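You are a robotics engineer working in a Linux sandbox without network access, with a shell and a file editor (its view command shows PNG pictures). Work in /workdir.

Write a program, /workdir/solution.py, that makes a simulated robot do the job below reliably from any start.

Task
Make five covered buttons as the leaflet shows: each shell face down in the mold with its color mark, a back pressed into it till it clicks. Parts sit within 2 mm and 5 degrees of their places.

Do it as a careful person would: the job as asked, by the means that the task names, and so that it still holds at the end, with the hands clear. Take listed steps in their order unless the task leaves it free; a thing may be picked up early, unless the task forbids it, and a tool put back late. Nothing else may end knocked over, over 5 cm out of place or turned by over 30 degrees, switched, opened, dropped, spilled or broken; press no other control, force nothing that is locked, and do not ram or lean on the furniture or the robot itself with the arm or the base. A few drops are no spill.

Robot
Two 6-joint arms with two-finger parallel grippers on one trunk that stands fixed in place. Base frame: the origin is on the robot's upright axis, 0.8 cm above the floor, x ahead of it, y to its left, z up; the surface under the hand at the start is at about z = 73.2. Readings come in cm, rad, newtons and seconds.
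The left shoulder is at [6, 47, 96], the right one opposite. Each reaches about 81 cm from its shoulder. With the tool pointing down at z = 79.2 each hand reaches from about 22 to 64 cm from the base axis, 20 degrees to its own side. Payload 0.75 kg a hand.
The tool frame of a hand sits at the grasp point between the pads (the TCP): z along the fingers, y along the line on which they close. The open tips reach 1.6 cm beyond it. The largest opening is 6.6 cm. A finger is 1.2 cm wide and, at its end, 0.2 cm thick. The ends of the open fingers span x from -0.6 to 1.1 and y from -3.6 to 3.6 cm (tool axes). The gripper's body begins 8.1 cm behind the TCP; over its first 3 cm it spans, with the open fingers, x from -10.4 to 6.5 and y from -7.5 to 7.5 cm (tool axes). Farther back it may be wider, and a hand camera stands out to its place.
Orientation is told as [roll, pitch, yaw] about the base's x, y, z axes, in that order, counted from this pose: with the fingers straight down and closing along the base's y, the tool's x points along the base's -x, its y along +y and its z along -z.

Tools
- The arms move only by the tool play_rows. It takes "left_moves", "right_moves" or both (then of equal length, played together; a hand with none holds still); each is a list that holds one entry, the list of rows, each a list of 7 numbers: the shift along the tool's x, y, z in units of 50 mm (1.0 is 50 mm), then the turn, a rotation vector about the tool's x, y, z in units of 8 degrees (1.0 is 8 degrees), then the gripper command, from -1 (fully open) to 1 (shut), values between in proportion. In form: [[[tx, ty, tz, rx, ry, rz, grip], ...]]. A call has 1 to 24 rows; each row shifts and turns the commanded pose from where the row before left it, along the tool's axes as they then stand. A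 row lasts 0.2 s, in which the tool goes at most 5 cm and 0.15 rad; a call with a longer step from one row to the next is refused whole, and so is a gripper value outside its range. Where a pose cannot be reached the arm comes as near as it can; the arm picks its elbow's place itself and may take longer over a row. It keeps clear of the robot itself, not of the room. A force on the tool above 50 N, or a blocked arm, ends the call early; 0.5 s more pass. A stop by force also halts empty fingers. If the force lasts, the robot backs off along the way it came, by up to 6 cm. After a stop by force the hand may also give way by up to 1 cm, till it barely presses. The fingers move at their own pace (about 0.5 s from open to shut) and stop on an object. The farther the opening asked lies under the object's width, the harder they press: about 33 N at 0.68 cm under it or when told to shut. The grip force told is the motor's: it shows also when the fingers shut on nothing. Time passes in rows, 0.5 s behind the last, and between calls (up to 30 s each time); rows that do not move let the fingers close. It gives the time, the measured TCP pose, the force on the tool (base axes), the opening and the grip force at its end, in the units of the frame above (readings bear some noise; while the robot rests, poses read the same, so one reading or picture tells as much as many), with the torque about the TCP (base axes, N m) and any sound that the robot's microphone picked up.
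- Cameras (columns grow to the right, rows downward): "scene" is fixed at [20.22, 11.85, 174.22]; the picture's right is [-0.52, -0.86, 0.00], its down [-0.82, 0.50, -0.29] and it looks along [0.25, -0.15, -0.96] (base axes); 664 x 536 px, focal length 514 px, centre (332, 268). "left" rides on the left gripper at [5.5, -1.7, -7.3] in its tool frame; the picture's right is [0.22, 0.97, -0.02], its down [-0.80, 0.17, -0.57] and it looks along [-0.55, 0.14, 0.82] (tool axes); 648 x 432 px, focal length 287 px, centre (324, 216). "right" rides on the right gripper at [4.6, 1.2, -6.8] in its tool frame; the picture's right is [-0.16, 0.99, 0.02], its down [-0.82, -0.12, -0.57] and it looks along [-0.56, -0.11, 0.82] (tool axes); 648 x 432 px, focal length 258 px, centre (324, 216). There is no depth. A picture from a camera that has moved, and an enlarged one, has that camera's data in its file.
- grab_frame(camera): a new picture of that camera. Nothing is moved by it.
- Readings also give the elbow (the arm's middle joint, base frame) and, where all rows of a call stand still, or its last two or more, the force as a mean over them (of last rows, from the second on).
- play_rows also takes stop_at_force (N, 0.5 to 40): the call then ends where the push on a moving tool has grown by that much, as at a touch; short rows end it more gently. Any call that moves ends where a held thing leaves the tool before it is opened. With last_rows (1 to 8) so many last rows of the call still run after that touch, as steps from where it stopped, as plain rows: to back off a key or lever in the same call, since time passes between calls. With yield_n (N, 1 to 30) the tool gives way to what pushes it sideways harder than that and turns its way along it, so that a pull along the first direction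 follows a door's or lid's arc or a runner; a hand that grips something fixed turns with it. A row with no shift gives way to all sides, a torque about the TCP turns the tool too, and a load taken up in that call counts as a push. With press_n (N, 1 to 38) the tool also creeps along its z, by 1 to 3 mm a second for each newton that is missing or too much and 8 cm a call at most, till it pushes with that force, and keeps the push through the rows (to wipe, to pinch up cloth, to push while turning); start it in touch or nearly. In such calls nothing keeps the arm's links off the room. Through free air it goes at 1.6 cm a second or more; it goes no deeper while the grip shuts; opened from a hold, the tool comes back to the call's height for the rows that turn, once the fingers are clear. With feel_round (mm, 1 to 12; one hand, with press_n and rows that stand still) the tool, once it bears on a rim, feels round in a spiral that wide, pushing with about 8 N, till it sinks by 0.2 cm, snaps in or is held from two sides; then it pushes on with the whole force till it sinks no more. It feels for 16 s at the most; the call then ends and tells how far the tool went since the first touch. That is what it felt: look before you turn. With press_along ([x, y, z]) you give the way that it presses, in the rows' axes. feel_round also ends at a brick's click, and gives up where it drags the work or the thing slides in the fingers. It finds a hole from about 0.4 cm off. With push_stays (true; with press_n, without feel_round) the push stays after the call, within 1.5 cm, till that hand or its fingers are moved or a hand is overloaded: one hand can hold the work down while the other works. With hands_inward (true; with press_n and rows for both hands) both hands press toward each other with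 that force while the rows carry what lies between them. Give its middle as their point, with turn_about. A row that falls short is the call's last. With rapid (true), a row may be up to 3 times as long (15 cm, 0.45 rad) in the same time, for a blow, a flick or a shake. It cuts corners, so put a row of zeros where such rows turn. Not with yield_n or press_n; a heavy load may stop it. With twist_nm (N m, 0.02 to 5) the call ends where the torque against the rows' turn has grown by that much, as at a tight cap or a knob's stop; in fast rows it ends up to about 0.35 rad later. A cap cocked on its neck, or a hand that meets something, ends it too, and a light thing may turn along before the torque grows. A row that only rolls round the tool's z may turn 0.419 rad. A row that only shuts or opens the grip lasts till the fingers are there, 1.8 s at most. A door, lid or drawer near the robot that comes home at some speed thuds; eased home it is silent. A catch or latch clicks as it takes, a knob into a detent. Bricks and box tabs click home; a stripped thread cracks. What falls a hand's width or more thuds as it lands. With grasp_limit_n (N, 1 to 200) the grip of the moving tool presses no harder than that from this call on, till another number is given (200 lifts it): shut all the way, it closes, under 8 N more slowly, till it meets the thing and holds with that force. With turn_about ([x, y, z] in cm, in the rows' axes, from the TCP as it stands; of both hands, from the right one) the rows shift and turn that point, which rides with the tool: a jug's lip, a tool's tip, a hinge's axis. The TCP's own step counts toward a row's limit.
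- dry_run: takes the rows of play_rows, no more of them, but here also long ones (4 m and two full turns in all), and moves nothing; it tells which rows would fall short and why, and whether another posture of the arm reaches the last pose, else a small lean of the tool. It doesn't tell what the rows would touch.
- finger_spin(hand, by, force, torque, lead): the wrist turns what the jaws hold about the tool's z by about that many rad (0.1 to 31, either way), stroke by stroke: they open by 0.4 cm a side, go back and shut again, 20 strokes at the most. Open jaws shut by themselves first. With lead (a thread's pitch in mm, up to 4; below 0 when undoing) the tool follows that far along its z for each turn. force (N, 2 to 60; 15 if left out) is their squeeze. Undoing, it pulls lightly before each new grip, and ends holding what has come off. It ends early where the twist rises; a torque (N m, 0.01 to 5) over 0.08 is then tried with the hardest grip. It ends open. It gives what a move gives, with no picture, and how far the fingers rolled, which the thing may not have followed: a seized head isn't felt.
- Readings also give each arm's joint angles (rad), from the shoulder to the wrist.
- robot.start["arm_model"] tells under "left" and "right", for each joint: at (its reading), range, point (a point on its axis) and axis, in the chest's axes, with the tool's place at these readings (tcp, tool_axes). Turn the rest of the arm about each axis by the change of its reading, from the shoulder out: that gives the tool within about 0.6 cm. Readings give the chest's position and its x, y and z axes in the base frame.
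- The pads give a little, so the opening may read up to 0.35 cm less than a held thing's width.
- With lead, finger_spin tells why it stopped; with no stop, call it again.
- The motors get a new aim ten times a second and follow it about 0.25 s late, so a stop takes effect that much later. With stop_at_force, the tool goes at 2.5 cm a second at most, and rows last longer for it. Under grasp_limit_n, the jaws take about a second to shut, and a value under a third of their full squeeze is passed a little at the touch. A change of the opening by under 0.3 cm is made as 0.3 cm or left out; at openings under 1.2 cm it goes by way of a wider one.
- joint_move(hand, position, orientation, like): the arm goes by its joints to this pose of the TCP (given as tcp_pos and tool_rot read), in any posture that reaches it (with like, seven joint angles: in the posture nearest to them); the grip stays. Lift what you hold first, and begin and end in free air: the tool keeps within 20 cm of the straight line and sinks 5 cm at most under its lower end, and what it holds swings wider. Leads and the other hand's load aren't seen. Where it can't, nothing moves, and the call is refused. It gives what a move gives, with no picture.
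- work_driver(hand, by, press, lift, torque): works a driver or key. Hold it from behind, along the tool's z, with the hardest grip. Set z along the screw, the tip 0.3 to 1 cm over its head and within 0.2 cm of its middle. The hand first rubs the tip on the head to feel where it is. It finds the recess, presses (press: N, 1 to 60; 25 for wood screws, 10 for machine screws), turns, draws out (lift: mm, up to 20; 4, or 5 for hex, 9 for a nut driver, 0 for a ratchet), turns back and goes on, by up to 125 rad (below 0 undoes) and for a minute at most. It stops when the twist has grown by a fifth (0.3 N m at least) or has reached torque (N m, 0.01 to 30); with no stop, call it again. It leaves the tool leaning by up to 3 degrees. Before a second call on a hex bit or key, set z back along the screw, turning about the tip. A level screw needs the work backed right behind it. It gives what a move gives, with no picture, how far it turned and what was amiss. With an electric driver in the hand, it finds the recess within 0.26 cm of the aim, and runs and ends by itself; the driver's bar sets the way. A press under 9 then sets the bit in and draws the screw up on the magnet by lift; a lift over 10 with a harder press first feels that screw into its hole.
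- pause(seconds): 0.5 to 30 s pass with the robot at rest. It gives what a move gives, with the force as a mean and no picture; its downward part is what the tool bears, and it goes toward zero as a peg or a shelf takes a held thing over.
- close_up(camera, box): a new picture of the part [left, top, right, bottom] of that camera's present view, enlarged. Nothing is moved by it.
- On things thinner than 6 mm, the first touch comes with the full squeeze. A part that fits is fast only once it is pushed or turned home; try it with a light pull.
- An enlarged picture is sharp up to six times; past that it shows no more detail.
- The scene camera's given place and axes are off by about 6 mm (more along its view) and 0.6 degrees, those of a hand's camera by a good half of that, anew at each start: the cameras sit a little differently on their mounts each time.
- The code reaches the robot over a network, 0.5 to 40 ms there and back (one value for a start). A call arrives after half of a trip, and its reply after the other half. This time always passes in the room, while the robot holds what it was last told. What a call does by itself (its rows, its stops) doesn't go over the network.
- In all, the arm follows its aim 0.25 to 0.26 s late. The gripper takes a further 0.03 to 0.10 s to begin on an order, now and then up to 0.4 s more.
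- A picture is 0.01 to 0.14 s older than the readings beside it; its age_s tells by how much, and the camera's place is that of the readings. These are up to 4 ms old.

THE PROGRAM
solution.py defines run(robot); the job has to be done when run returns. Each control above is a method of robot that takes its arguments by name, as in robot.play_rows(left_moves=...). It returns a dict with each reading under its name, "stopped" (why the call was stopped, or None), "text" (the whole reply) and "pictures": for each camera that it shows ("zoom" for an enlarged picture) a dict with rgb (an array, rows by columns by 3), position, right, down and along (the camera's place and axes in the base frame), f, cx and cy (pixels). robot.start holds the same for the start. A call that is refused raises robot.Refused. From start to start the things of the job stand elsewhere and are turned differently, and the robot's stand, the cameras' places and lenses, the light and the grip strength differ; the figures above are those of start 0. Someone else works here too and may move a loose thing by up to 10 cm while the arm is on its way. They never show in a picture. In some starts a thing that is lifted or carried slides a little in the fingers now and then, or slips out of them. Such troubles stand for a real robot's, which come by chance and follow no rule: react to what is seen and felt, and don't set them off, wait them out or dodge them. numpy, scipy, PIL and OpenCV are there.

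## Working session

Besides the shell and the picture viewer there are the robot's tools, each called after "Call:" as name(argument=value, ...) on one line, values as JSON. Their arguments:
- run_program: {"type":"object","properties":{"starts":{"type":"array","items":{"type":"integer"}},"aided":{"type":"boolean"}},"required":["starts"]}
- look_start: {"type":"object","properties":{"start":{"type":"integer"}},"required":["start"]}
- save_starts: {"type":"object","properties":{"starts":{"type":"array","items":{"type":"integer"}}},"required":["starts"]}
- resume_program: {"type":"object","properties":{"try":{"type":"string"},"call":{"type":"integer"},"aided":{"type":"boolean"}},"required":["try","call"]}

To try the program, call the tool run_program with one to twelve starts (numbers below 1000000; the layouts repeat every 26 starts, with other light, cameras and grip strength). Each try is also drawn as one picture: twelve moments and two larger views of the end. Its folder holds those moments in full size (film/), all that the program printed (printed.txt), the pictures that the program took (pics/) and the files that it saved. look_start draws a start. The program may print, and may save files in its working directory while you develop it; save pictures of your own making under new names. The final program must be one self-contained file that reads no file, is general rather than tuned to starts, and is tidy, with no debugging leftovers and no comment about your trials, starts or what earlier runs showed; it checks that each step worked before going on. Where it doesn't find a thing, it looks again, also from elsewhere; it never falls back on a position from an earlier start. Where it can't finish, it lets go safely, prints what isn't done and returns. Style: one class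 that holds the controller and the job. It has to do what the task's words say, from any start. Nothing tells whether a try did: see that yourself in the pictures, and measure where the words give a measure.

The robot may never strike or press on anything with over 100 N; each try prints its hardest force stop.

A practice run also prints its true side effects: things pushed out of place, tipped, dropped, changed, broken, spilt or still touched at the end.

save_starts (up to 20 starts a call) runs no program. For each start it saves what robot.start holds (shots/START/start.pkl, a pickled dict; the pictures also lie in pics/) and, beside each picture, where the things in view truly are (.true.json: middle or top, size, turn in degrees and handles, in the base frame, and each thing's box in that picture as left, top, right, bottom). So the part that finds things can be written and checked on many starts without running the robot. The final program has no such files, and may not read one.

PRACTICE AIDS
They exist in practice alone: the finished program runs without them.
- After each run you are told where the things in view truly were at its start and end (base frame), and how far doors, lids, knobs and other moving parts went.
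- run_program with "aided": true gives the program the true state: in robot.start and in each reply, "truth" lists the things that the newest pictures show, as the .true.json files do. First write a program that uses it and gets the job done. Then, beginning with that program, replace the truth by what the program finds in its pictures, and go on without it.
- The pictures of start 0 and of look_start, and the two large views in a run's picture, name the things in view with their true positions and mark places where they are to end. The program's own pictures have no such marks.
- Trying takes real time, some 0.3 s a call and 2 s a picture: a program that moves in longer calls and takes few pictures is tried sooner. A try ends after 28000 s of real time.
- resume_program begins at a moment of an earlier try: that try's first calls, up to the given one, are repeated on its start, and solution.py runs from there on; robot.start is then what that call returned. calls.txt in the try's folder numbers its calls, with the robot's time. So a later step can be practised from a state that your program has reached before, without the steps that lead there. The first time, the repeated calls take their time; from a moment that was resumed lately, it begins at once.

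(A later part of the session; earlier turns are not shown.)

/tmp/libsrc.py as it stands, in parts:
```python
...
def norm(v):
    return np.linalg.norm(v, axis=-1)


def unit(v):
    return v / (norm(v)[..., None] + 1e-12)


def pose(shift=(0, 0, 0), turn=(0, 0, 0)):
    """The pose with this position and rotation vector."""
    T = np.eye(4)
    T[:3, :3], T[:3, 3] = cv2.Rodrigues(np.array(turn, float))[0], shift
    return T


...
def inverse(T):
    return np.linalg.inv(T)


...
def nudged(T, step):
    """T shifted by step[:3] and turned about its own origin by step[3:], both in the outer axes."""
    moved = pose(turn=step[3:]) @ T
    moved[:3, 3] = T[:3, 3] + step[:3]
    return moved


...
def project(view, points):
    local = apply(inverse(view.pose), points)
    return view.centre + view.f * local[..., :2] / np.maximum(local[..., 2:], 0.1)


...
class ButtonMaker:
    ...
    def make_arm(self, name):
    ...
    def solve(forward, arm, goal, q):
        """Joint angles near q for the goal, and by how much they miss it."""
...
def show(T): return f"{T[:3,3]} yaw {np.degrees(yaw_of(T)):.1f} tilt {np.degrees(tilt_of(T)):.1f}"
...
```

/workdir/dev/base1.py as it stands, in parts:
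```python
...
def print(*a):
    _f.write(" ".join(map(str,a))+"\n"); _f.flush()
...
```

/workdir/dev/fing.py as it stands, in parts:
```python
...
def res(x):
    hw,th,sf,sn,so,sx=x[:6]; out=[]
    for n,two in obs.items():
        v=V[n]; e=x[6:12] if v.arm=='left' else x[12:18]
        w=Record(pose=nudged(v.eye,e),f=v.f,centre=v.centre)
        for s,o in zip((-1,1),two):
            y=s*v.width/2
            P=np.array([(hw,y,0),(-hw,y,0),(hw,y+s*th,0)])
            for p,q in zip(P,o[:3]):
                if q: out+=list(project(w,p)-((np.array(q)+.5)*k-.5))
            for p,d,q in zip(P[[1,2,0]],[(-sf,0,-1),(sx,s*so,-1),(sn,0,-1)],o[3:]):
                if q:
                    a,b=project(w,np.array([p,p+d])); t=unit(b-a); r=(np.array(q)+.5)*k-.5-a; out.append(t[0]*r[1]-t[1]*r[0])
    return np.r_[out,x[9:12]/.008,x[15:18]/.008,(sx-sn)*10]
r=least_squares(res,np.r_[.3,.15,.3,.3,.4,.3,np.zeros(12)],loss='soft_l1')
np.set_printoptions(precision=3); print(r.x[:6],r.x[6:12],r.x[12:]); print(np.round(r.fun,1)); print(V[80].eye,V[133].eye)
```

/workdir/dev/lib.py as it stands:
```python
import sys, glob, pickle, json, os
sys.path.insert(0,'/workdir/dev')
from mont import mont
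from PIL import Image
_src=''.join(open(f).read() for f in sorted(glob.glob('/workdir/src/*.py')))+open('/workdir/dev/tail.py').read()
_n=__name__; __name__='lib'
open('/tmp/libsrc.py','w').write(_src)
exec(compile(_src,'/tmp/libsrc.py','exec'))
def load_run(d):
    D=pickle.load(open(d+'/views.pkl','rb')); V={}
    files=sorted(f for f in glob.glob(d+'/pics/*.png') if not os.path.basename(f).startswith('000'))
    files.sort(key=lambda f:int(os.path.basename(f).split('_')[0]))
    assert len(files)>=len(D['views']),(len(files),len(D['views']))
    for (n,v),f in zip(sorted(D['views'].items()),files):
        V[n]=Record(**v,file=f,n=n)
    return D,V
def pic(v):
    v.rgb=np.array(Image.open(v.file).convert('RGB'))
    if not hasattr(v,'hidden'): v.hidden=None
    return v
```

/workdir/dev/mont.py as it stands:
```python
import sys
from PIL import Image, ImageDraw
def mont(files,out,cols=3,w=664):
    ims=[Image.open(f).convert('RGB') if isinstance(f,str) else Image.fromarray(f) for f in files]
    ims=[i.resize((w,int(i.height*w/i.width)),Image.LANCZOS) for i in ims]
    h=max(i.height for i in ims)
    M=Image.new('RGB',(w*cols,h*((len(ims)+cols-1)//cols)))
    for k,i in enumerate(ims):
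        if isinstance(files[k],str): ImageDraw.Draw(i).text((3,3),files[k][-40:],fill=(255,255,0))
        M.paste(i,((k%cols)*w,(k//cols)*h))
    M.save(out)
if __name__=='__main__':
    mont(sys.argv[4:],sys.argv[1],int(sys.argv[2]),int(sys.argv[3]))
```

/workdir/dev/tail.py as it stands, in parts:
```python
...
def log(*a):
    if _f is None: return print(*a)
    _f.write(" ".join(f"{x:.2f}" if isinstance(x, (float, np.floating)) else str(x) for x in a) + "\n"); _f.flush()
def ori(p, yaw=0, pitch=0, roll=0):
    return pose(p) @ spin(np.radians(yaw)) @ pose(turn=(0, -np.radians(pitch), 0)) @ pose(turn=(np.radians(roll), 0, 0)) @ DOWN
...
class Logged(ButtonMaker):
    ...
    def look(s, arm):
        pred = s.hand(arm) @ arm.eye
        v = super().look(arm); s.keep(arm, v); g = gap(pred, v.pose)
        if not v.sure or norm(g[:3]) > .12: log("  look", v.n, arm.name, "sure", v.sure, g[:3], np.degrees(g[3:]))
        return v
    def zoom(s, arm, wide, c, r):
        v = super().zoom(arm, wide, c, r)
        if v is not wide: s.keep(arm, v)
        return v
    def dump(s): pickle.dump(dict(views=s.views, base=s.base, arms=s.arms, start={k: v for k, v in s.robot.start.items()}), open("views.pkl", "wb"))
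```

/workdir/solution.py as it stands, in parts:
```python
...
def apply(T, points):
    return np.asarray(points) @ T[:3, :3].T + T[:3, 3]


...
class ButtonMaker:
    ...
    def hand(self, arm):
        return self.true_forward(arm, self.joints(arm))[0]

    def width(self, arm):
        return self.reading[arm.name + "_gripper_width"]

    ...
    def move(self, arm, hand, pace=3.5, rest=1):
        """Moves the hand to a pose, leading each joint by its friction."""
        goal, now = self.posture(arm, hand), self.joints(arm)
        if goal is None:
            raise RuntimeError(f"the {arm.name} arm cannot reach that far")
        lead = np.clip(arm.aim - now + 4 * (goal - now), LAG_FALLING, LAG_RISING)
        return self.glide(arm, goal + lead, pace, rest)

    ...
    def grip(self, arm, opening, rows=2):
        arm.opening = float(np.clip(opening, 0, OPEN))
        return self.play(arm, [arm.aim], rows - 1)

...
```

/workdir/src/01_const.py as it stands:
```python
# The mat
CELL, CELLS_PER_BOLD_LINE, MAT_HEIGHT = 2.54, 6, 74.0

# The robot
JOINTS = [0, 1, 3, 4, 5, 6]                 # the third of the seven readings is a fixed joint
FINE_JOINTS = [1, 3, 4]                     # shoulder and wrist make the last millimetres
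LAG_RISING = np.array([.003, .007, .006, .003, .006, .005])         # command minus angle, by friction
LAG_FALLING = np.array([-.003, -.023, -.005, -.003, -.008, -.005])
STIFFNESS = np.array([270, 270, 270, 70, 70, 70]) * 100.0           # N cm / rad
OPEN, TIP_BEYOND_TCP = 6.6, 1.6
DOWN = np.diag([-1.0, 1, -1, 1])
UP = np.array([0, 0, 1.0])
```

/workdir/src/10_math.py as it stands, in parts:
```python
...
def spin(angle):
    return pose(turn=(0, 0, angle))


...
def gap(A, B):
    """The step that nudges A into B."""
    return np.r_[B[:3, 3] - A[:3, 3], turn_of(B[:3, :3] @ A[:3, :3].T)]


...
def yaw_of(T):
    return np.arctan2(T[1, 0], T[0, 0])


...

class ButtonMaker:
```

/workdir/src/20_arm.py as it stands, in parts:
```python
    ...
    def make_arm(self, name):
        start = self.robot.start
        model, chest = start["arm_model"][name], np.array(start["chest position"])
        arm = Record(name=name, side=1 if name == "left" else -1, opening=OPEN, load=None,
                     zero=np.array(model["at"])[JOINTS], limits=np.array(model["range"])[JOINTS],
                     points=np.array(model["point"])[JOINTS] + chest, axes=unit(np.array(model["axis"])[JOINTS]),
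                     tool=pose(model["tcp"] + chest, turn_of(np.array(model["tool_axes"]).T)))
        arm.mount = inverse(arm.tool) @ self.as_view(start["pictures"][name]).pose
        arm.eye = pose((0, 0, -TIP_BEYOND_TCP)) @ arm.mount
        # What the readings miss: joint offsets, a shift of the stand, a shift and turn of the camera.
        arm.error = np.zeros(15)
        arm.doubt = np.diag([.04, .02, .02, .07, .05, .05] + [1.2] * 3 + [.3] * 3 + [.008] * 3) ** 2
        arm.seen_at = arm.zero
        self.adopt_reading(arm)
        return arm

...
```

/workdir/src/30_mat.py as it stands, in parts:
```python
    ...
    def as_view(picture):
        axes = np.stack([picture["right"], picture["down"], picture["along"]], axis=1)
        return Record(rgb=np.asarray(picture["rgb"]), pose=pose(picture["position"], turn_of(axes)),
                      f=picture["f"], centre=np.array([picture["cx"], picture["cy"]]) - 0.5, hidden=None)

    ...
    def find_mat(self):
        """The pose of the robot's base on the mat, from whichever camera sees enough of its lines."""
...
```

View /workdir/v/a.png

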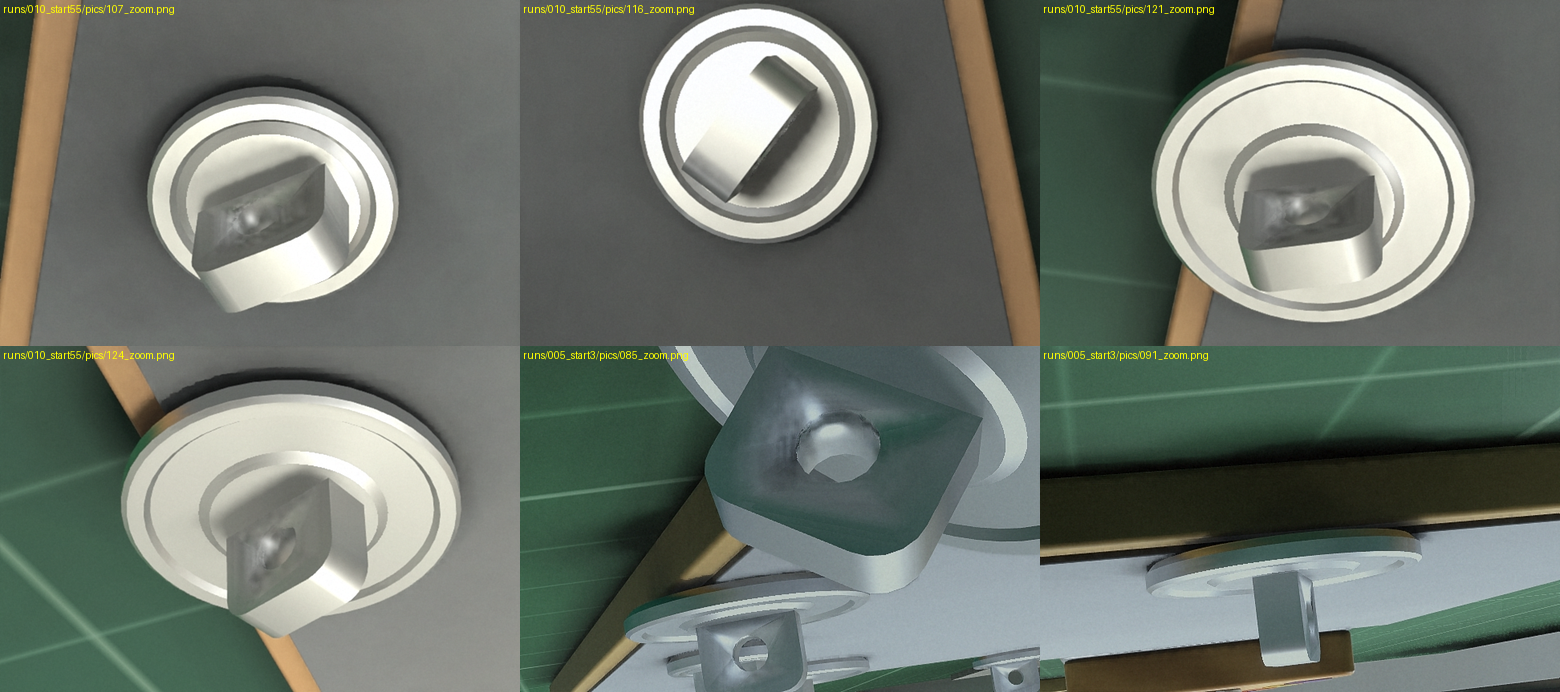

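```bash
cd /workdir/dev && python3 - <<'E'
s=open('fing.py').read()
s=s.replace("hw,th,sf,sn,so,sx=x[:6]","hw,th,sf,sn,so,sx=x[:6]; si,w0,sj=x[18:21]").replace("y=s*v.width/2","y=s*(v.width+w0)/2").replace("[(-sf,0,-1),(sx,s*so,-1),(sn,0,-1)]","[(-sf,s*si,-1),(sx,s*so,-1),(sn,s*sj,-1)]").replace("np.zeros(12)","np.zeros(15)").replace("(sx-sn)*10]","(sx-sn)*10,(si-sj)*10]")
open('fing.py','w').write(s)
E
python3 fing.py
```

```text
[0.497 0.146 0.339 0.158 0.506 0.154] [-0.487  0.14  -0.255  0.004  0.018 -0.005] [-0.205 -0.364  0.135  0.001 -0.005  0.008  0.091 -0.017  0.109]
[  0.8  -0.1  -0.4   0.7   0.6   0.3   0.9  -0.6 -13.3  -0.4  -1.1  -0.4   0.1  -2.7  -0.8   0.3  -0.5   0.2   0.9  -2.1   2.3  -0.6   1.3  -3.2  -1.    9.    0.2  -0.8
   1.1   0.1   1.3  -0.4   0.3   0.3   0.    0.6   1.2  -0.9  -3.9  -0.1   2.1   0.8  -3.2   0.    0.1  -1.5   0.9   0.8  -0.   -0.3  -0.4   0.4  -6.9  -0.1  -0.5   1.5
  -1.6  -0.4   0.2  -2.3   8.1 -20.   -0.7  -0.1   2.2   0.8   0.3   0.2  -4.6  -2.6   5.7   0.1  -1.    1.8  -2.3  -0.5  -0.9   0.3  10.5  -0.7  -0.8   0.7  -1.1   1.7
  22.6  -0.    0.5   2.3  -0.7   0.1  -0.6   1.   -0.   -0.2]
[[ 0.228 -0.743 -0.629  4.712]
 [ 0.971  0.128  0.201 -1.083]
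 [-0.069 -0.657  0.751 -8.438]
 [ 0.     0.     0.     1.   ]] [[-0.152 -0.82  -0.552  5.32 ]
 [ 0.988 -0.128 -0.083  1.925]
 [-0.003 -0.558  0.83  -8.901]
 [ 0.     0.     0.     1.   ]]
```

```bash
cd /workdir && for r in 003_start3 004_start3 005_start3 006_start3 007_start0 008_start29; do echo $r $(ls runs/$r/pics | grep -c zoom.png) $(ls runs/$r | tr '\n' ' '); done; python3 dev/mont.py v/a.png 8 190 runs/00[345]_start3/pics/*zoom.png
```

```text
003_start3 9 calls.txt film film.png pics printed.txt solution.py
004_start3 3 calls.txt film film.png log.pkl pics printed.txt solution.py
005_start3 24 P.pkl calls.txt film film.png log.pkl log.txt pics printed.txt solution.py
006_start3 0 calls.txt film film.png log.pkl log.txt pics printed.txt solution.py
007_start0 0 calls.txt film film.png log.pkl log.txt pics printed.txt solution.py
008_start29 1 calls.txt film film.png log.txt pics printed.txt solution.py views.pkl
```

View /workdir/v/a.png

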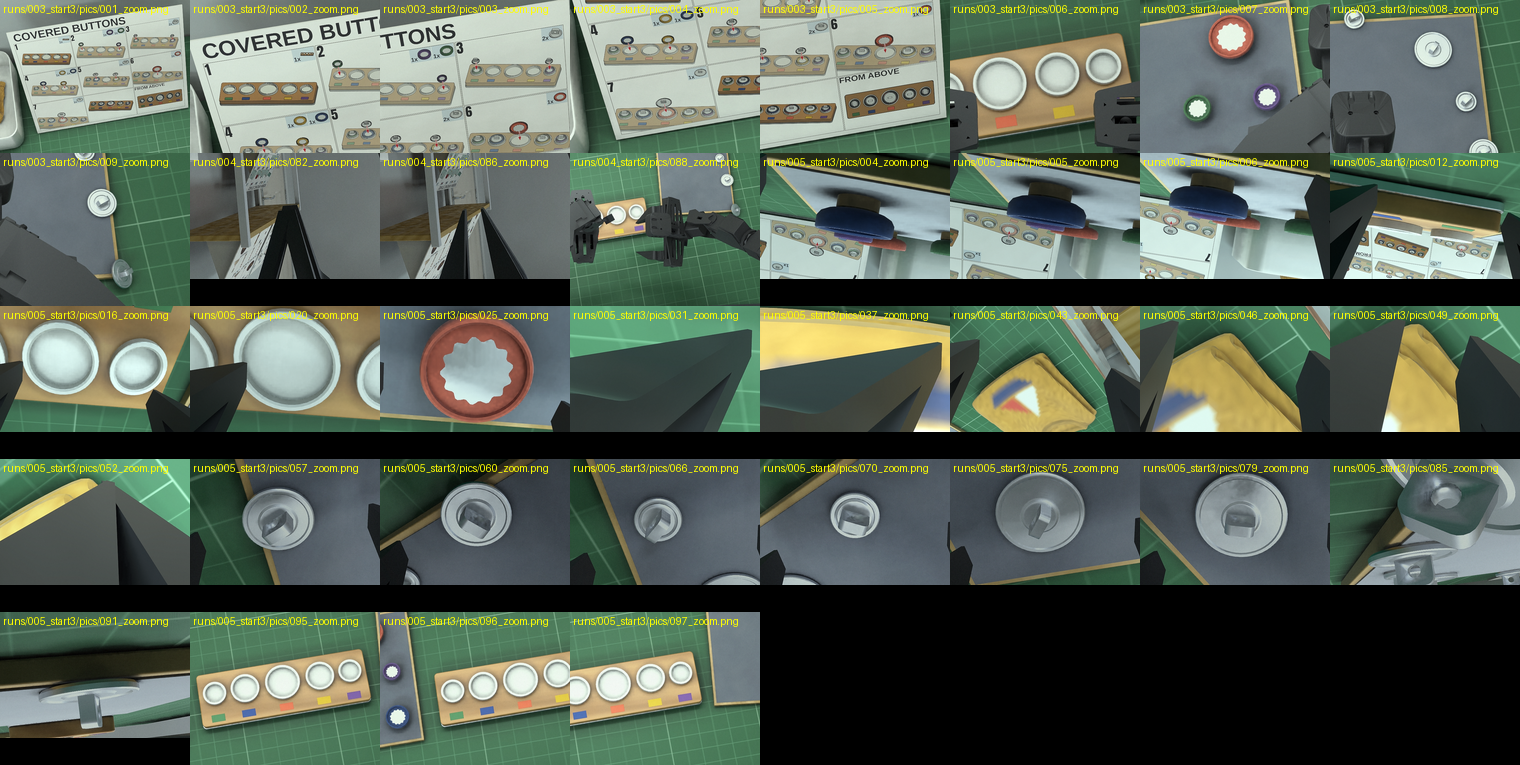

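```bash
cd /workdir && cat > dev/exp3.py <<'E'
def run(robot):
    b=Logged(robot); L,R=b.arms
    B=lambda *p: apply(b.base,(p[0],p[1],74+p[2]))
    try:
        for a in b.arms: b.look(a)
        for a in (R,L):
            for p,y,pi in [((32,20,24),0,-10),((38,30,20),-70,-20),((40,25,15),30,10),((30,25,12),-45,20)]:
                b.move(a,ori(B(p[0],p[1]*a.side,p[2]),y*a.side,pi)); v=b.look(a)
        b.move(R,ori(B(31,-9,9),90,30)); 
        for y,w in ((0,2),(-45,2),(-90,2),(-90,0),(-90,6.6),(-135,2),(-180,2)):
            b.move(L,ori(B(31,8,6),y)); b.grip(L,w,3); v=b.look(L); X=b.hand(L)[:3,3]
            z=b.zoom(L,v,X,w/2+.8); v=b.look(R); z2=b.zoom(R,v,X+[0,0,1],w/2+.8); log(y,w,z.n,z2.n,b.width(L),b.reading['left_gripper_force'])
    except Exception: log(traceback.format_exc())
    b.dump()
E
cat > dev/build.sh <<'E'
cd /workdir; cat src/*.py dev/tail.py $1 > solution.py; python3 -m py_compile solution.py
E
sh dev/build.sh dev/exp3.py
```

```text
(no output)
```

Call:
run_program(starts=[55], aided=true)

```text
start 55: the program ran to its end; ended at 46 s after 61 calls; force stops 0; side effects: none; picture: runs/011_start55/film.png
truly, at the start (base frame, cm): mold block middle [44.3, 3.9, 74.6], turned -82.0 degrees; button shell middle [46.4, 32.6, 75.3], turned -82.0 degrees; button shell middle [39.7, 24.2, 75.3], turned -82.0 degrees; button shell middle [54.3, 29.1, 75.3], turned -82.0 degrees; button shell middle [38.7, 31.6, 75.3], turned -82.0 degrees; button shell middle [47.4, 25.2, 75.3], turned -82.0 degrees; small button back middle [66.2, -17.0, 74.7], turned -67.0 degrees; medium button back middle [49.9, -30.1, 74.7], turned 116.0 degrees; large button back middle [62.2, -25.6, 74.7], turned -38.0 degrees; medium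 button back middle [41.9, -31.8, 74.5], turned 123.0 degrees; small button back middle [55.9, -28.7, 74.7], turned 131.0 degrees; shell board middle [46.3, 30.9, 73.9], turned -82.0 degrees; backs board middle [53.9, -21.8, 73.6], turned -89.0 degrees
truly, at the end (base frame, cm): mold block middle [44.3, 3.9, 74.6], turned -82.0 degrees; button shell middle [46.4, 32.6, 75.3], turned -82.0 degrees; button shell middle [39.7, 24.2, 75.3], turned -82.0 degrees; button shell middle [54.3, 29.1, 75.3], turned -82.0 degrees; button shell middle [38.7, 31.6, 75.3], turned -82.0 degrees; button shell middle [47.4, 25.2, 75.3], turned -82.0 degrees; small button back middle [66.2, -17.0, 74.7], turned -67.0 degrees; medium button back middle [49.9, -30.1, 74.7], turned 116.0 degrees; large button back middle [62.2, -25.6, 74.7], turned -38.0 degrees; medium button back middle [41.9, -31.8, 74.5], turned 123.0 degrees; small button back middle [55.9, -28.7, 74.7], turned 131.0 degrees; backs board middle [53.9, -21.8, 73.6], turned -89.0 degrees; shell board middle [46.3, 30.9, 73.9], turned -82.0 degrees
```

```bash
cd /workdir && cat runs/011_start55/log.txt && cd dev && python3 - <<'E'
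from lib import *
D,V=load_run('/workdir/runs/011_start55')
fs=[v for v in V.values() if 'zoom' in v.file and v.arm=='right']
ims=[]
for v in fs:
    im=(255*(pic(v).rgb/255.)**.6).astype(np.uint8); ims.append(im[::-1,::-1].copy())
print([v.n for v in fs]); mont(ims[:6],'/workdir/v/a.png',3,540)
E
```

```text
  look 1 left sure True [ 0.17 -0.1   0.77] [ 0.15 -1.25  1.01]
  look 2 right sure True [-0.08  0.38  0.37] [ 0.87 -2.74 -0.68]
  look 4 right sure True [ 0.05 -0.04  0.12] [ 0.01 -0.02 -0.19]
  look 6 right sure True [0.3  0.2  0.08] [-0.19  0.13  0.07]
  look 8 right sure True [-0.03 -0.12  0.04] [0.07 0.14 0.03]
  look 12 left sure True [0.05 0.09 0.07] [-0.   -0.06  0.22]
  look 14 left sure True [ 0.25 -0.27  0.09] [0.44 0.14 0.15]
  look 16 left sure True [0.08 0.09 0.04] [-0.08  0.07  0.09]
  look 18 left sure True [ 0.08  0.11 -0.01] [ 0.24 -0.18  0.28]
  look 22 left sure True [-0.2   0.1  -0.12] [ 0.15 -0.11 -0.03]
0 2 23 25 2.01 0.10
-45 2 29 31 2.01 0.00
-90 2 35 37 2.01 0.00
-90 0 41 43 0.00 24.90
-90 6.60 47 49 6.57 0.10
-135 2 53 55 2.04 0.10
-180 2 59 61 2.04 0.10
[25, 31, 37, 43, 49, 55, 61]
```

View /workdir/v/a.png

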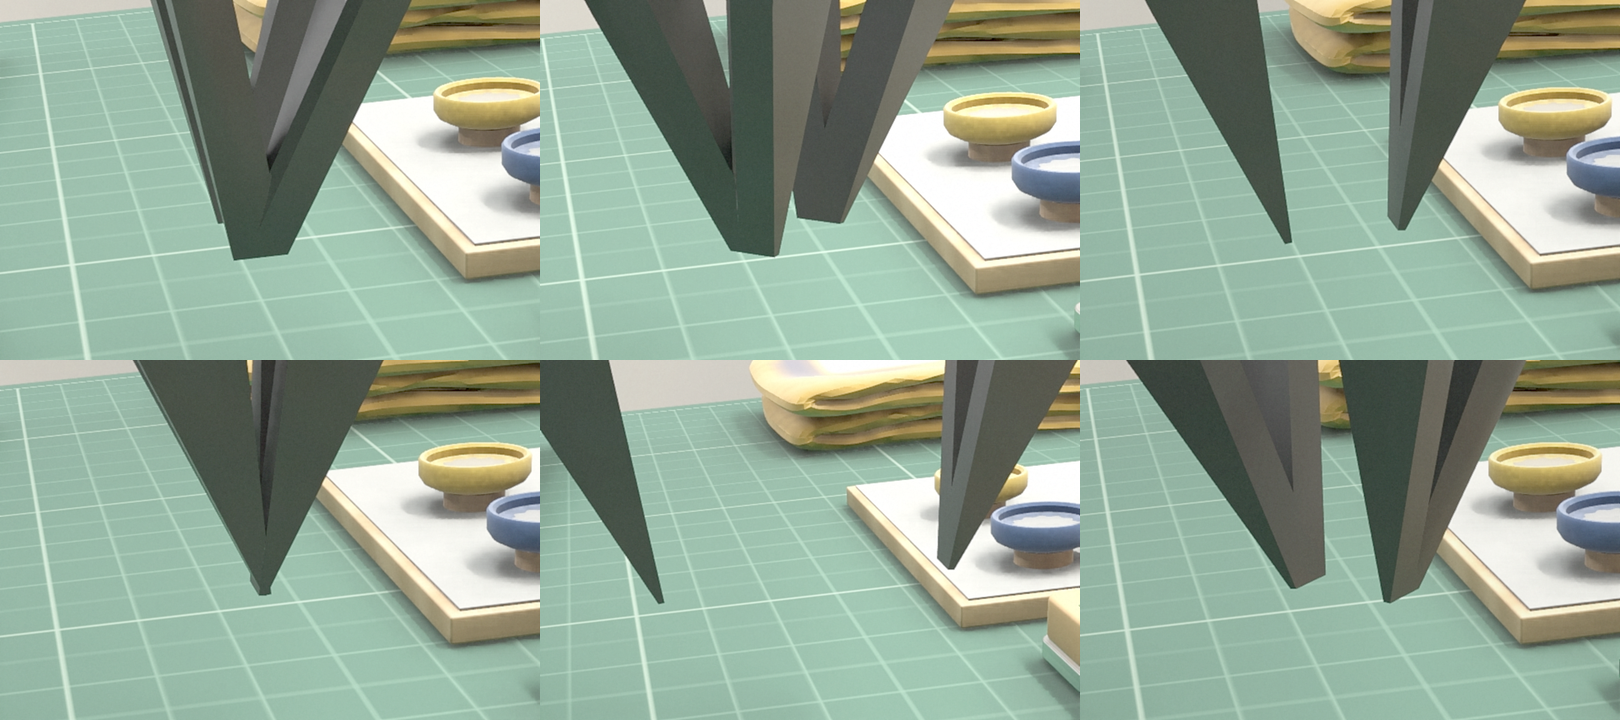

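```bash
cd /workdir/dev && cat > fing2.py <<'E'
from lib import *
from scipy.optimize import least_squares
D,V=load_run('/workdir/runs/011_start55')
pairs=[(23,25),(29,31),(35,37),(41,43),(47,49),(53,55),(59,61)]
# silhouette points (subpixel) of the dark fingers near the tips
def finger(g,s,w,h=2.2):
    x0,x1,z0,z1,th,sf,sn,so,si,y0,sf2,sn2=g; y=s*(w/2+y0)
    return np.array([(x0,y,z0),(x1,y,z1),(x0,y+s*th,z0),(x1,y+s*th,z1),(x0-sf*h,y+s*si*h,-h),(x1+sn*h,y+s*si*h,-h),(x0-sf2*h,y+s*(th+so*h),-h),(x1+sn2*h,y+s*(th+so*h),-h)])
g0=np.array([-.5,.5,0,0,.14,.3,.3,.4,0,0,.3,.3])
def sil(v):
    L=cv2.GaussianBlur(pic(v).rgb.max(2).astype(np.float32),(0,0),1); m=(L<68).astype(np.uint8); m=cv2.morphologyEx(m,cv2.MORPH_OPEN,np.ones((3,3)))
    cs=[c[:,0] for c in cv2.findContours(m,cv2.RETR_EXTERNAL,cv2.CHAIN_APPROX_NONE)[0] if cv2.contourArea(c)>8000]; P=np.vstack(cs)
    P=P[(P>6).all(1)&(P<[640,424]).all(1)].astype(float); gx,gy=cv2.Sobel(L,-1,1,0)/8,cv2.Sobel(L,-1,0,1)/8; G=np.hypot(gx,gy)
    at=lambda I,p: ndimage.map_coordinates(I,p[...,::-1].reshape(-1,2).T,order=1).reshape(p.shape[:-1])
    n=unit(np.stack([at(gx,P),at(gy,P)],1)); d=np.linspace(-3,3,25); e=at(G,P[:,None]+d[:,None]*n[:,None])**4
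    P=P+n*((e*d).sum(1)/e.sum(1))[:,None]; return P[at(G,P)>7][::2]
S={n:sil(V[n]) for p in pairs for n in p}
def sd(P,Q):
    H=Q[cv2.convexHull(Q.astype(np.float32),returnPoints=False)[:,0]]; t=unit(np.roll(H,-1,0)-H); n=np.stack([t[:,1],-t[:,0]],1)
    return ((P[:,None]-H)*n).sum(-1).max(1)
def cams(x):
    for k,(a,b) in enumerate(pairs):
        eye=nudged(V[a].eye,x[:6]); H=V[a].pose@inverse(eye)
        yield a,Record(pose=eye,f=V[a].f,centre=V[a].centre),V[a].width+x[36+k]
        yield b,Record(pose=inverse(H)@nudged(V[b].pose,x[30:36]),f=V[b].f,centre=V[b].centre),V[a].width+x[36+k]
x=np.r_[np.zeros(6),g0,g0,np.zeros(13)]
def res(x):
    out=[np.minimum(*[sd(U[n],project(w,finger(g,s,wd,3.5))) for s,g in ((-1,x[6:18]),(1,x[18:30]))]) for n,w,wd in cams(x)]
    return np.r_[np.concatenate(out),x[30:33]/.01,x[33:36]/.0005,x[36:]/.003,x[3:6]/.0005,1e3*x[[6,7,18,19]].sum(),1e3*x[[8,9,20,21]].sum(),1e3*(x[15]-x[27])]
for fs in (20,5,1,.5):
    U={n:S[n][np.minimum(*[norm(S[n]-project(w,np.array([0,s*wd/2,0]))) for s in (-1,1)])<w.f*(1.3 if V[n].arm=='left' else 2.2)/norm(w.pose[:3,3])] for n,w,wd in cams(x)}
    free=np.arange(3) if fs==20 else np.arange(len(x))
    def f(y): z=x.copy(); z[free]=y; return res(z)
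    r=least_squares(f,x[free],loss='cauchy' if fs<2 else 'soft_l1',f_scale=fs,max_nfev=40); x[free]=r.x
np.set_printoptions(precision=3); print(x[:6],x[6:18],x[18:30],x[30:],np.percentile(np.abs(r.fun),[50,90]),sep='\n')
E
python3 fing2.py
```

```text
[-0.322  0.185 -0.202  0.008  0.    -0.003]
[-0.487  0.51  -0.003  0.004  0.136  0.368  0.173  0.437  0.095 -0.001  0.379  0.201]
[-0.513  0.491  0.001 -0.002  0.15   0.366  0.182  0.446  0.105 -0.001  0.372  0.2  ]
[-0.016 -0.042  0.001 -0.001 -0.001  0.     0.002  0.    -0.001  0.325  0.026 -0.012 -0.012]
[ 0.167 15.46 ]
```

```bash
cd /workdir && python3 - <<'E'
s=open('src/10_math.py').read()
s=s.replace('''

class ButtonMaker:''','')
open('src/10_math.py','w').write(s.rstrip()+'\n')
E
cat >> src/01_const.py <<'E'

# The things at scale 1. Each has its origin in the middle of its rim's top; a back's x runs along its shank.
SHELL_RADIUS = {"small": 1.45, "medium": 1.9, "large": 2.4}
MOLDS = [("small", 11.24), ("medium", 6.23), ("large", 0.0), ("medium", -6.23), ("small", -11.24)]
MOLD_TOP, SHELL_HEIGHT, DISC_HEIGHT = 2.91, 1.1, 0.3
SHANK = np.array([1.2, 0.5, 1.0])
E
cat > src/12_shapes.py <<'E'


# A shape is an array of edge samples, each a point, the edge's direction and a face that shows the edge.

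def ring(radius, height, outward=0):
    angle = np.linspace(0, 2 * np.pi, 48, endpoint=False)
    radial = np.stack([np.cos(angle), np.sin(angle), 0 * angle], axis=1)
    return np.stack([radius * radial + height * UP, np.cross(UP, radial), outward * radial + UP * (not outward)], axis=1)


def line(a, b, face, count=8):
    points = np.linspace(a, b, count + 2)[1:-1]
    return np.stack(np.broadcast_arrays(points, unit(np.subtract(b, a)), face), axis=1)


def placed(shape, T=np.eye(4), scale=1.0):
    shape = shape @ T[:3, :3].T
    shape[:, 0] = shape[:, 0] * scale + T[:3, 3]
    return shape


def mold_shape(size):
    r = SHELL_RADIUS[size]
    return np.vstack([ring(r + 0.465, -0.03), ring(r + 0.185, 0), ring(r + 0.065, -0.12)])


def shell_shape(size):
    r = SHELL_RADIUS[size]
    return np.vstack([ring(r, -0.06), ring(r - 0.15, 0), ring(r - 0.25, -0.1), ring(r - 0.25, -0.35, -1)])


def disc_shape(size):
    r = SHELL_RADIUS[size] - 0.3
    return np.vstack([ring(r, -0.06), ring(r - 0.05, 0), ring(r - 0.2, 0), ring(0.8, 0)])


def shank_shape():
    x, y, z = SHANK * (0.5, 0.5, 1)
    edges = []
    for a, b in product((-1, 1), repeat=2):
        edges += [line((a * x, b * y, 0), (a * x, b * y, z - 0.2), face) for face in ((a, 0, 0), (0, b, 0))]
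        edges += [line((0, b * y, z), (a * (x - 0.2), b * y, z), UP), line((0, b * y, 0), (a * x, b * y, 0), (0, b, 0), 4)]
    return np.vstack(edges)


def finger_corners(side, width, length):
    """A fingertip's corners, indexed by tip or root, inner or outer face, far or camera's side."""
    tip = np.array([[(x, side * (width / 2 + y), 0) for x in (-0.5, 0.5)] for y in (0, 0.14)])
    taper = np.array([[(x, side * y, -1) for x in (-0.37, 0.19)] for y in (0.1, 0.44)])
    return np.stack([tip, tip + length * taper])


def fingers_shape(width):
    edges = []
    for side in (-1, 1):
        tip, root = finger_corners(side, width, 1.2)
        edges += [line(a, b, -UP) for a, b in ((tip[0, 0], tip[0, 1]), (tip[0, 0], root[0, 0]), (tip[1, 1], root[1, 1]))]
    return np.vstack(edges)


class ButtonMaker:
E
cat > src/15_init.py <<'E'
    def __init__(self, robot):
        self.robot, self.reading, self.clicked = robot, robot.start, False
        self.random, self.scale = np.random.default_rng(0), 1.0
        self.base = self.find_mat()
        self.arms = [self.make_arm("left"), self.make_arm("right")]
E
cat > src/40_fit.py <<'E'

    # ------------------------------------------------------------------ shapes in pictures

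    def mask_fingers(self, arm, view):
        view.hidden = np.zeros(view.rgb.shape[:2], np.uint8)
        for side in (-1, 1):
            corners = apply(view.pose @ inverse(arm.eye), finger_corners(side, self.width(arm), 6.5).reshape(-1, 3))
            cv2.fillConvexPoly(view.hidden, cv2.convexHull(project(view, corners).astype(np.int32)), 1)
        view.hidden = cv2.dilate(view.hidden, np.ones((7, 7)))

    @staticmethod
    def slopes(rgb, blur):
        """The picture's two gradients, in units of the least step that counts as an edge."""
        light = cv2.GaussianBlur(np.log(rgb.astype(np.float32) + 15), (0, 0), blur)
        gx, gy = (cv2.Sobel(light, -1, *order) / 8 for order in ((1, 0), (0, 1)))
        least = 0.006 + 2 * float(np.percentile(norm(gx[::5, ::5]), 35))
        return gx / least, gy / least

    @staticmethod
    def outline(view, shape, T, framed=True):
        """The visible edge samples of a shape at pose T: their points, pixels and normals in the picture."""
        points, runs, faces = placed(shape, T).transpose(1, 0, 2)
        pixels = project(view, points)
        normals = unit(project(view, points + 0.01 * runs) - pixels)[:, ::-1] * (1, -1)
        seen = (faces * unit(view.pose[:3, 3] - points)).sum(axis=1) > 0.1
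        if framed:
            seen &= np.all((pixels > 2) & (pixels < np.array(view.rgb.shape[1::-1]) - 3), axis=1)
            if view.hidden is not None:
                seen[seen] = view.hidden[tuple(pixels[seen, ::-1].astype(int).T)] == 0
        return shape[seen, 0], pixels[seen], normals[seen]

    def matches(self, view, shape, T, grain):
        """Slides the shape's outline at pose T over the picture: the best scores, each with its ray."""
        shrink = min(1, norm(T[:3, 3] - view.pose[:3, 3]) / view.f / grain)
        gx, gy = self.slopes(cv2.resize(view.rgb, None, fx=shrink, fy=shrink, interpolation=cv2.INTER_AREA), 0.8)
        field = ((gx + 1j * gy) ** 2).sum(axis=2)
        field /= np.abs(field) + 4
        _, pixels, normals = self.outline(view, shape, T, framed=False)
        cells = np.round((pixels - project(view, T[:3, 3])) * shrink).astype(int)
        half = np.abs(cells).max(initial=1)
        kernel = np.zeros((2 * half + 1,) * 2, np.complex64)
        np.add.at(kernel, tuple(half + cells.T[::-1]), (normals @ (1, 1j)) ** 2 / len(cells))
        score = sum(cv2.filter2D(part(field).copy(), -1, part(kernel).copy(), borderType=cv2.BORDER_CONSTANT)
                    for part in (np.real, np.imag))
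        peaks = np.argwhere(score == ndimage.maximum_filter(score, 7))
        peaks = peaks[np.argsort(-score[tuple(peaks.T)])[:12]]
        rays = np.c_[(peaks[:, ::-1] + 0.5) / shrink - 0.5 - view.centre, np.full(len(peaks), view.f)]
        return list(zip(score[tuple(peaks.T)], unit(rays @ view.pose[:3, :3].T)))

    def edge_table(self, view, shape, T, spread, span):
        """For each visible edge sample: its motion in pixels by each spread of the pose, and for each
        pixel within the span across it, the place and strength of the nearest edge in the picture."""
        points, pixels, normals = self.outline(view, shape, T)
        if not len(points):
            return np.zeros((0, 6)), *np.zeros((2, 0, 2 * span + 1))
        if view.slopes is None:
            view.slopes = self.slopes(view.rgb, 1.0)
        motion = [((project(view, apply(T @ pose(step[:3], step[3:]), points)) - pixels) * normals).sum(axis=1)
                  for step in 1e-3 * np.diag(spread)]
        offsets = np.arange(-span, span + 1)
        across = (pixels[:, None] + offsets[:, None] * normals[:, None]).astype(np.float32)
        gx, gy = (cv2.remap(slope, across, None, cv2.INTER_LINEAR) for slope in view.slopes)
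        nx, ny = normals.T[..., None, None]
        step = norm(gx * nx + gy * ny)
        clean = np.maximum(step - 2 * norm(gx * ny - gy * nx), 0)
        before, after = np.roll(step, 1, axis=1), np.roll(step, -1, axis=1)
        peak = (step > before) & (step > after) & (clean > 0.5)
        place = offsets + peak * (after - before) / np.maximum(4 * step - 2 * before - 2 * after, 1e-6)
        strength = peak * clean ** 2 / (clean ** 2 + 1)
        peak[:, 0], strength[:, [0, -1]] = True, 0
        nearest = tuple(ndimage.distance_transform_edt(~peak, (1e4, 1), False, True))
        return 1e3 * np.array(motion).T, place[nearest], strength[nearest]

    def fit(self, views, shape, T, spread, reach=8):
        """Fits a shape to pictures from pose T, which may be off by the spread (shifts and turns in its
        own axes) and by reach pixels. Gives the pose, and the share of its edges that are there."""
        spread, moved, share = np.array(spread, float), np.zeros(6), 0.0
        for reach, starts in ((reach, 60), (reach / 3 + 1, 30), (1, 1)):
            span = int(3 * reach + 5)
            J, place, strength = map(np.vstack, zip(*(self.edge_table(v, shape, T, spread, span) for v in views)))
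            if len(J) < 0.15 * len(shape):
                return T, 0.0
            squares, rows = (J[:, :, None] * J[:, None]).reshape(-1, 36), np.arange(len(J))
            scatter = np.linalg.cholesky(inverse(np.eye(6) + J.T @ J / len(J) / reach ** 2))
            x = self.random.normal(size=(starts, 6)) @ scatter.T * np.linspace(0, 1.2, starts)[:, None] ** 0.5
            for width in np.r_[np.geomspace(1 + reach / 2, 1.2, 9), 1.2, 1.2]:
                shift = x @ J.T
                cells = np.clip(np.round(shift).astype(int) + span, 0, 2 * span)
                miss = place[rows, cells] - shift
                weight = strength[rows, cells] / (1 + (miss / width) ** 4)
                pull = (weight * miss) @ J / (2 * width) ** 2 - x - moved
                normal = (weight @ squares).reshape(-1, 6, 6) / (2 * width) ** 2 + np.eye(6)
                x = x + np.linalg.solve(normal, pull[..., None])[..., 0]
            best = np.argmax(weight.mean(axis=1) - 0.004 * norm(x + moved) ** 2)
            step, moved, share = x[best] * spread, moved + x[best], weight[best].mean()
            T = T @ pose(step[:3], step[3:])
        return T, share

    def locate(self, view, shape, T, spread, within):
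        """Finds a shape that lies within so many cm of pose T at about the same height, and fits it."""
        eye, fits = view.pose[:3, 3], [(T, 0.0)]
        for _, ray in self.matches(view, shape, T, 0.05):
            shift = eye + ray * (T[2, 3] - eye[2]) / ray[2] - T[:3, 3]
            if norm(shift) < within and len(fits) < 4:
                fits.append(self.fit([view], shape, pose(shift) @ T, spread, 0.08 * view.f / norm(T[:3, 3] - eye)))
        return max(fits, key=lambda found: found[1])

    def calibrate_fingers(self, arm, views):
        """Finds where the camera sits against the fingertips, from pictures of the open hand."""
        views = [Record(**{**vars(view), "pose": arm.eye, "hidden": None}) for view in views]
        shape, spread = fingers_shape(self.width(arm)), [.4] * 3 + [.004] * 3
        tips, _ = max((self.fit(views[:-1], shape, np.eye(4), spread, 10) for _ in range(4)), key=lambda found: found[1])
        tips, share = self.fit(views, shape, tips, spread, 2)
        arm.eye = inverse(tips) @ arm.eye
        return share
E
sed -i 's/- 0.5, hidden=None)/- 0.5, hidden=None, slopes=None)/' src/30_mat.py
sed -i "s/    if not hasattr(v,'hidden'): v.hidden=None/    v.hidden=None; v.slopes=None/" dev/lib.py
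cat >> dev/lib.py <<'E'
class Off(ButtonMaker):
    def __init__(s,scale=1.): s.random=np.random.default_rng(0); s.scale=scale
    def width(s,arm): return arm.width
def masked(v):
    pic(v)
    if v.arm!='scene': Off().mask_fingers(v,v)
    return v
def draw(v,shape,T,im=None,txt=''):
    im=v.rgb.copy() if im is None else im
    for p in Off.outline(v,shape,T)[1]: cv2.circle(im,tuple(np.round(p*16).astype(int).tolist()),20,(255,0,0),-1,cv2.LINE_AA,4)
    if txt: cv2.putText(im,txt,(5,30),0,1,(255,255,0),2)
    return im
E
cat > dev/t1.py <<'E'
from lib import *
D,V=load_run('/workdir/runs/010_start55'); b=Off(); ims=[]
for nm,ns in (('left',(1,12,14,16,18,80)),('right',(2,4,6,8,10,127))):
    a=Record(eye=V[ns[0]].eye,width=6.6); e0=a.eye; t=time.time(); print(b.calibrate_fingers(a,[pic(V[n]) for n in ns]),gap(e0,a.eye),time.time()-t)
    for v in V.values():
        if v.arm==nm: v.eye=a.eye
    v=V[ns[-1]]; ims.append(draw(v,fingers_shape(6.6),v.pose@inverse(v.eye)))
for ns,c,sh,size in [((22,25),(47.9,3.3,2.91),mold_shape,'small'),((29,32),(47.9,-2.1,2.91),mold_shape,'medium'),((36,39),(47.9,-7.7,2.91),mold_shape,'large'),
  ((50,53,56),(52.86,12.96,2.7),shell_shape,'small'),((60,63,66),(45.09,13,2.7),shell_shape,'medium'),((70,73,76),(60.22,15.89,2.7),shell_shape,'large'),
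  ((94,97,101),(54.04,-41.6,1.3),disc_shape,'small'),((105,108,112),(47.91,-42.18,1.3),disc_shape,'medium'),((116,119,123),(60.7,-39.37,1.3),disc_shape,'large')]:
    for n in ns:
        v=masked(V[n]); t=time.time(); T,s=b.locate(v,sh(size),pose(c),[.3,.3,.3,.001,.001,1e-6],1.2); S=sh(size)
        if sh is disc_shape:
            F=sorted([b.fit([v],shank_shape(),T@spin(a),[1e-3]*5+[.2],4) for a in np.arange(0,np.pi,np.pi/8)],key=lambda f:-f[1]); T=F[0][0]; S=np.vstack([S,shank_shape()]); print('    ',[(round(np.degrees(yaw_of(f[0]))%180),round(f[1],2)) for f in F[:5]])
        print(n,show(T),round(s,2),round(time.time()-t,2))
        if n in (25,53,60,73,94,101,108): ims.append(draw(v,S,T))
mont(ims,'/workdir/v/a.png',3,520)
E
cd dev; python3 t1.py | sed 's/np.float64//g'
```

```text
0.9702452012283727 [-0.35  0.12 -0.17  0.    0.   -0.01] 0.2727539539337158
0.9942908292184541 [-0.26 -0.41  0.15 -0.    0.    0.  ] 0.24569225311279297
22 [48.15  3.63  2.9 ] yaw 0.0 tilt 0.0 0.93 0.07
25 [48.14  3.63  2.93] yaw -0.0 tilt 0.0 0.87 0.07
29 [48.13 -1.38  2.92] yaw -0.0 tilt 0.0 0.91 0.06
32 [48.12 -1.39  2.93] yaw -0.0 tilt 0.0 0.86 0.07
36 [48.15 -7.62  2.92] yaw 0.0 tilt 0.0 0.93 0.04
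39 [48.18 -7.6   2.85] yaw -0.0 tilt 0.0 0.85 0.08
50 [53.21 13.13  2.48] yaw -0.0 tilt 0.0 0.31 0.04
53 [53.24 13.15  2.75] yaw -0.0 tilt 0.0 0.65 0.04
56 [53.21 13.09  2.69] yaw 0.0 tilt 0.0 0.71 0.05
60 [45.45 13.1   2.72] yaw -0.0 tilt 0.0 0.73 0.05
63 [45.43 13.1   2.75] yaw 0.0 tilt 0.0 0.73 0.05
66 [45.45 13.09  2.74] yaw 0.0 tilt 0.0 0.77 0.05
70 [60.59 16.11  2.77] yaw -0.0 tilt 0.0 0.81 0.07
73 [60.61 16.08  2.74] yaw -0.0 tilt 0.0 0.7 0.04
76 [60.6  16.1   2.76] yaw 0.0 tilt 0.0 0.85 0.05
     [(124, (0.44)), (125, (0.43)), (164, (0.12)), (175, (0.06)), (73, (0.05))]
94 [ 54.52 -41.47   1.39] yaw 124.4 tilt 0.0 0.73 0.15
     [(122, (0.48)), (122, (0.47)), (167, (0.24)), (73, (0.15)), (72, (0.15))]
97 [ 54.53 -41.49   1.29] yaw 121.8 tilt 0.0 0.66 0.16
     [(124, (0.52)), (124, (0.51)), (43, (0.07)), (87, (0.05)), (32, (0.04))]
101 [ 54.6  -41.49   1.39] yaw 124.1 tilt 0.0 0.94 0.13
     [(108, (0.32)), (108, (0.32)), (145, (0.12)), (126, (0.11)), (42, (0.07))]
105 [ 48.38 -42.05   1.33] yaw 107.9 tilt 0.0 0.86 0.19
     [(105, (0.45)), (105, (0.45)), (150, (0.16)), (52, (0.16)), (53, (0.15))]
108 [ 48.37 -42.06   1.29] yaw 104.8 tilt 0.0 0.67 0.19
     [(109, (0.47)), (107, (0.45)), (77, (0.13)), (32, (0.11)), (158, (0.07))]
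112 [ 48.44 -42.06   1.35] yaw 109.2 tilt 0.0 0.92 0.12
     [(131, (0.43)), (131, (0.43)), (135, (0.34)), (176, (0.17)), (50, (0.07))]
116 [ 61.16 -39.21   1.34] yaw 130.9 tilt 0.0 0.86 0.2
     [(133, (0.66)), (178, (0.25)), (86, (0.25)), (43, (0.07)), (73, (0.07))]
119 [ 61.16 -39.19   1.32] yaw 132.8 tilt 0.0 0.78 0.21
     [(134, (0.57)), (92, (0.12)), (161, (0.1)), (109, (0.07)), (43, (0.03))]
123 [ 61.23 -39.22   1.35] yaw 134.2 tilt 0.0 0.83 0.19
```

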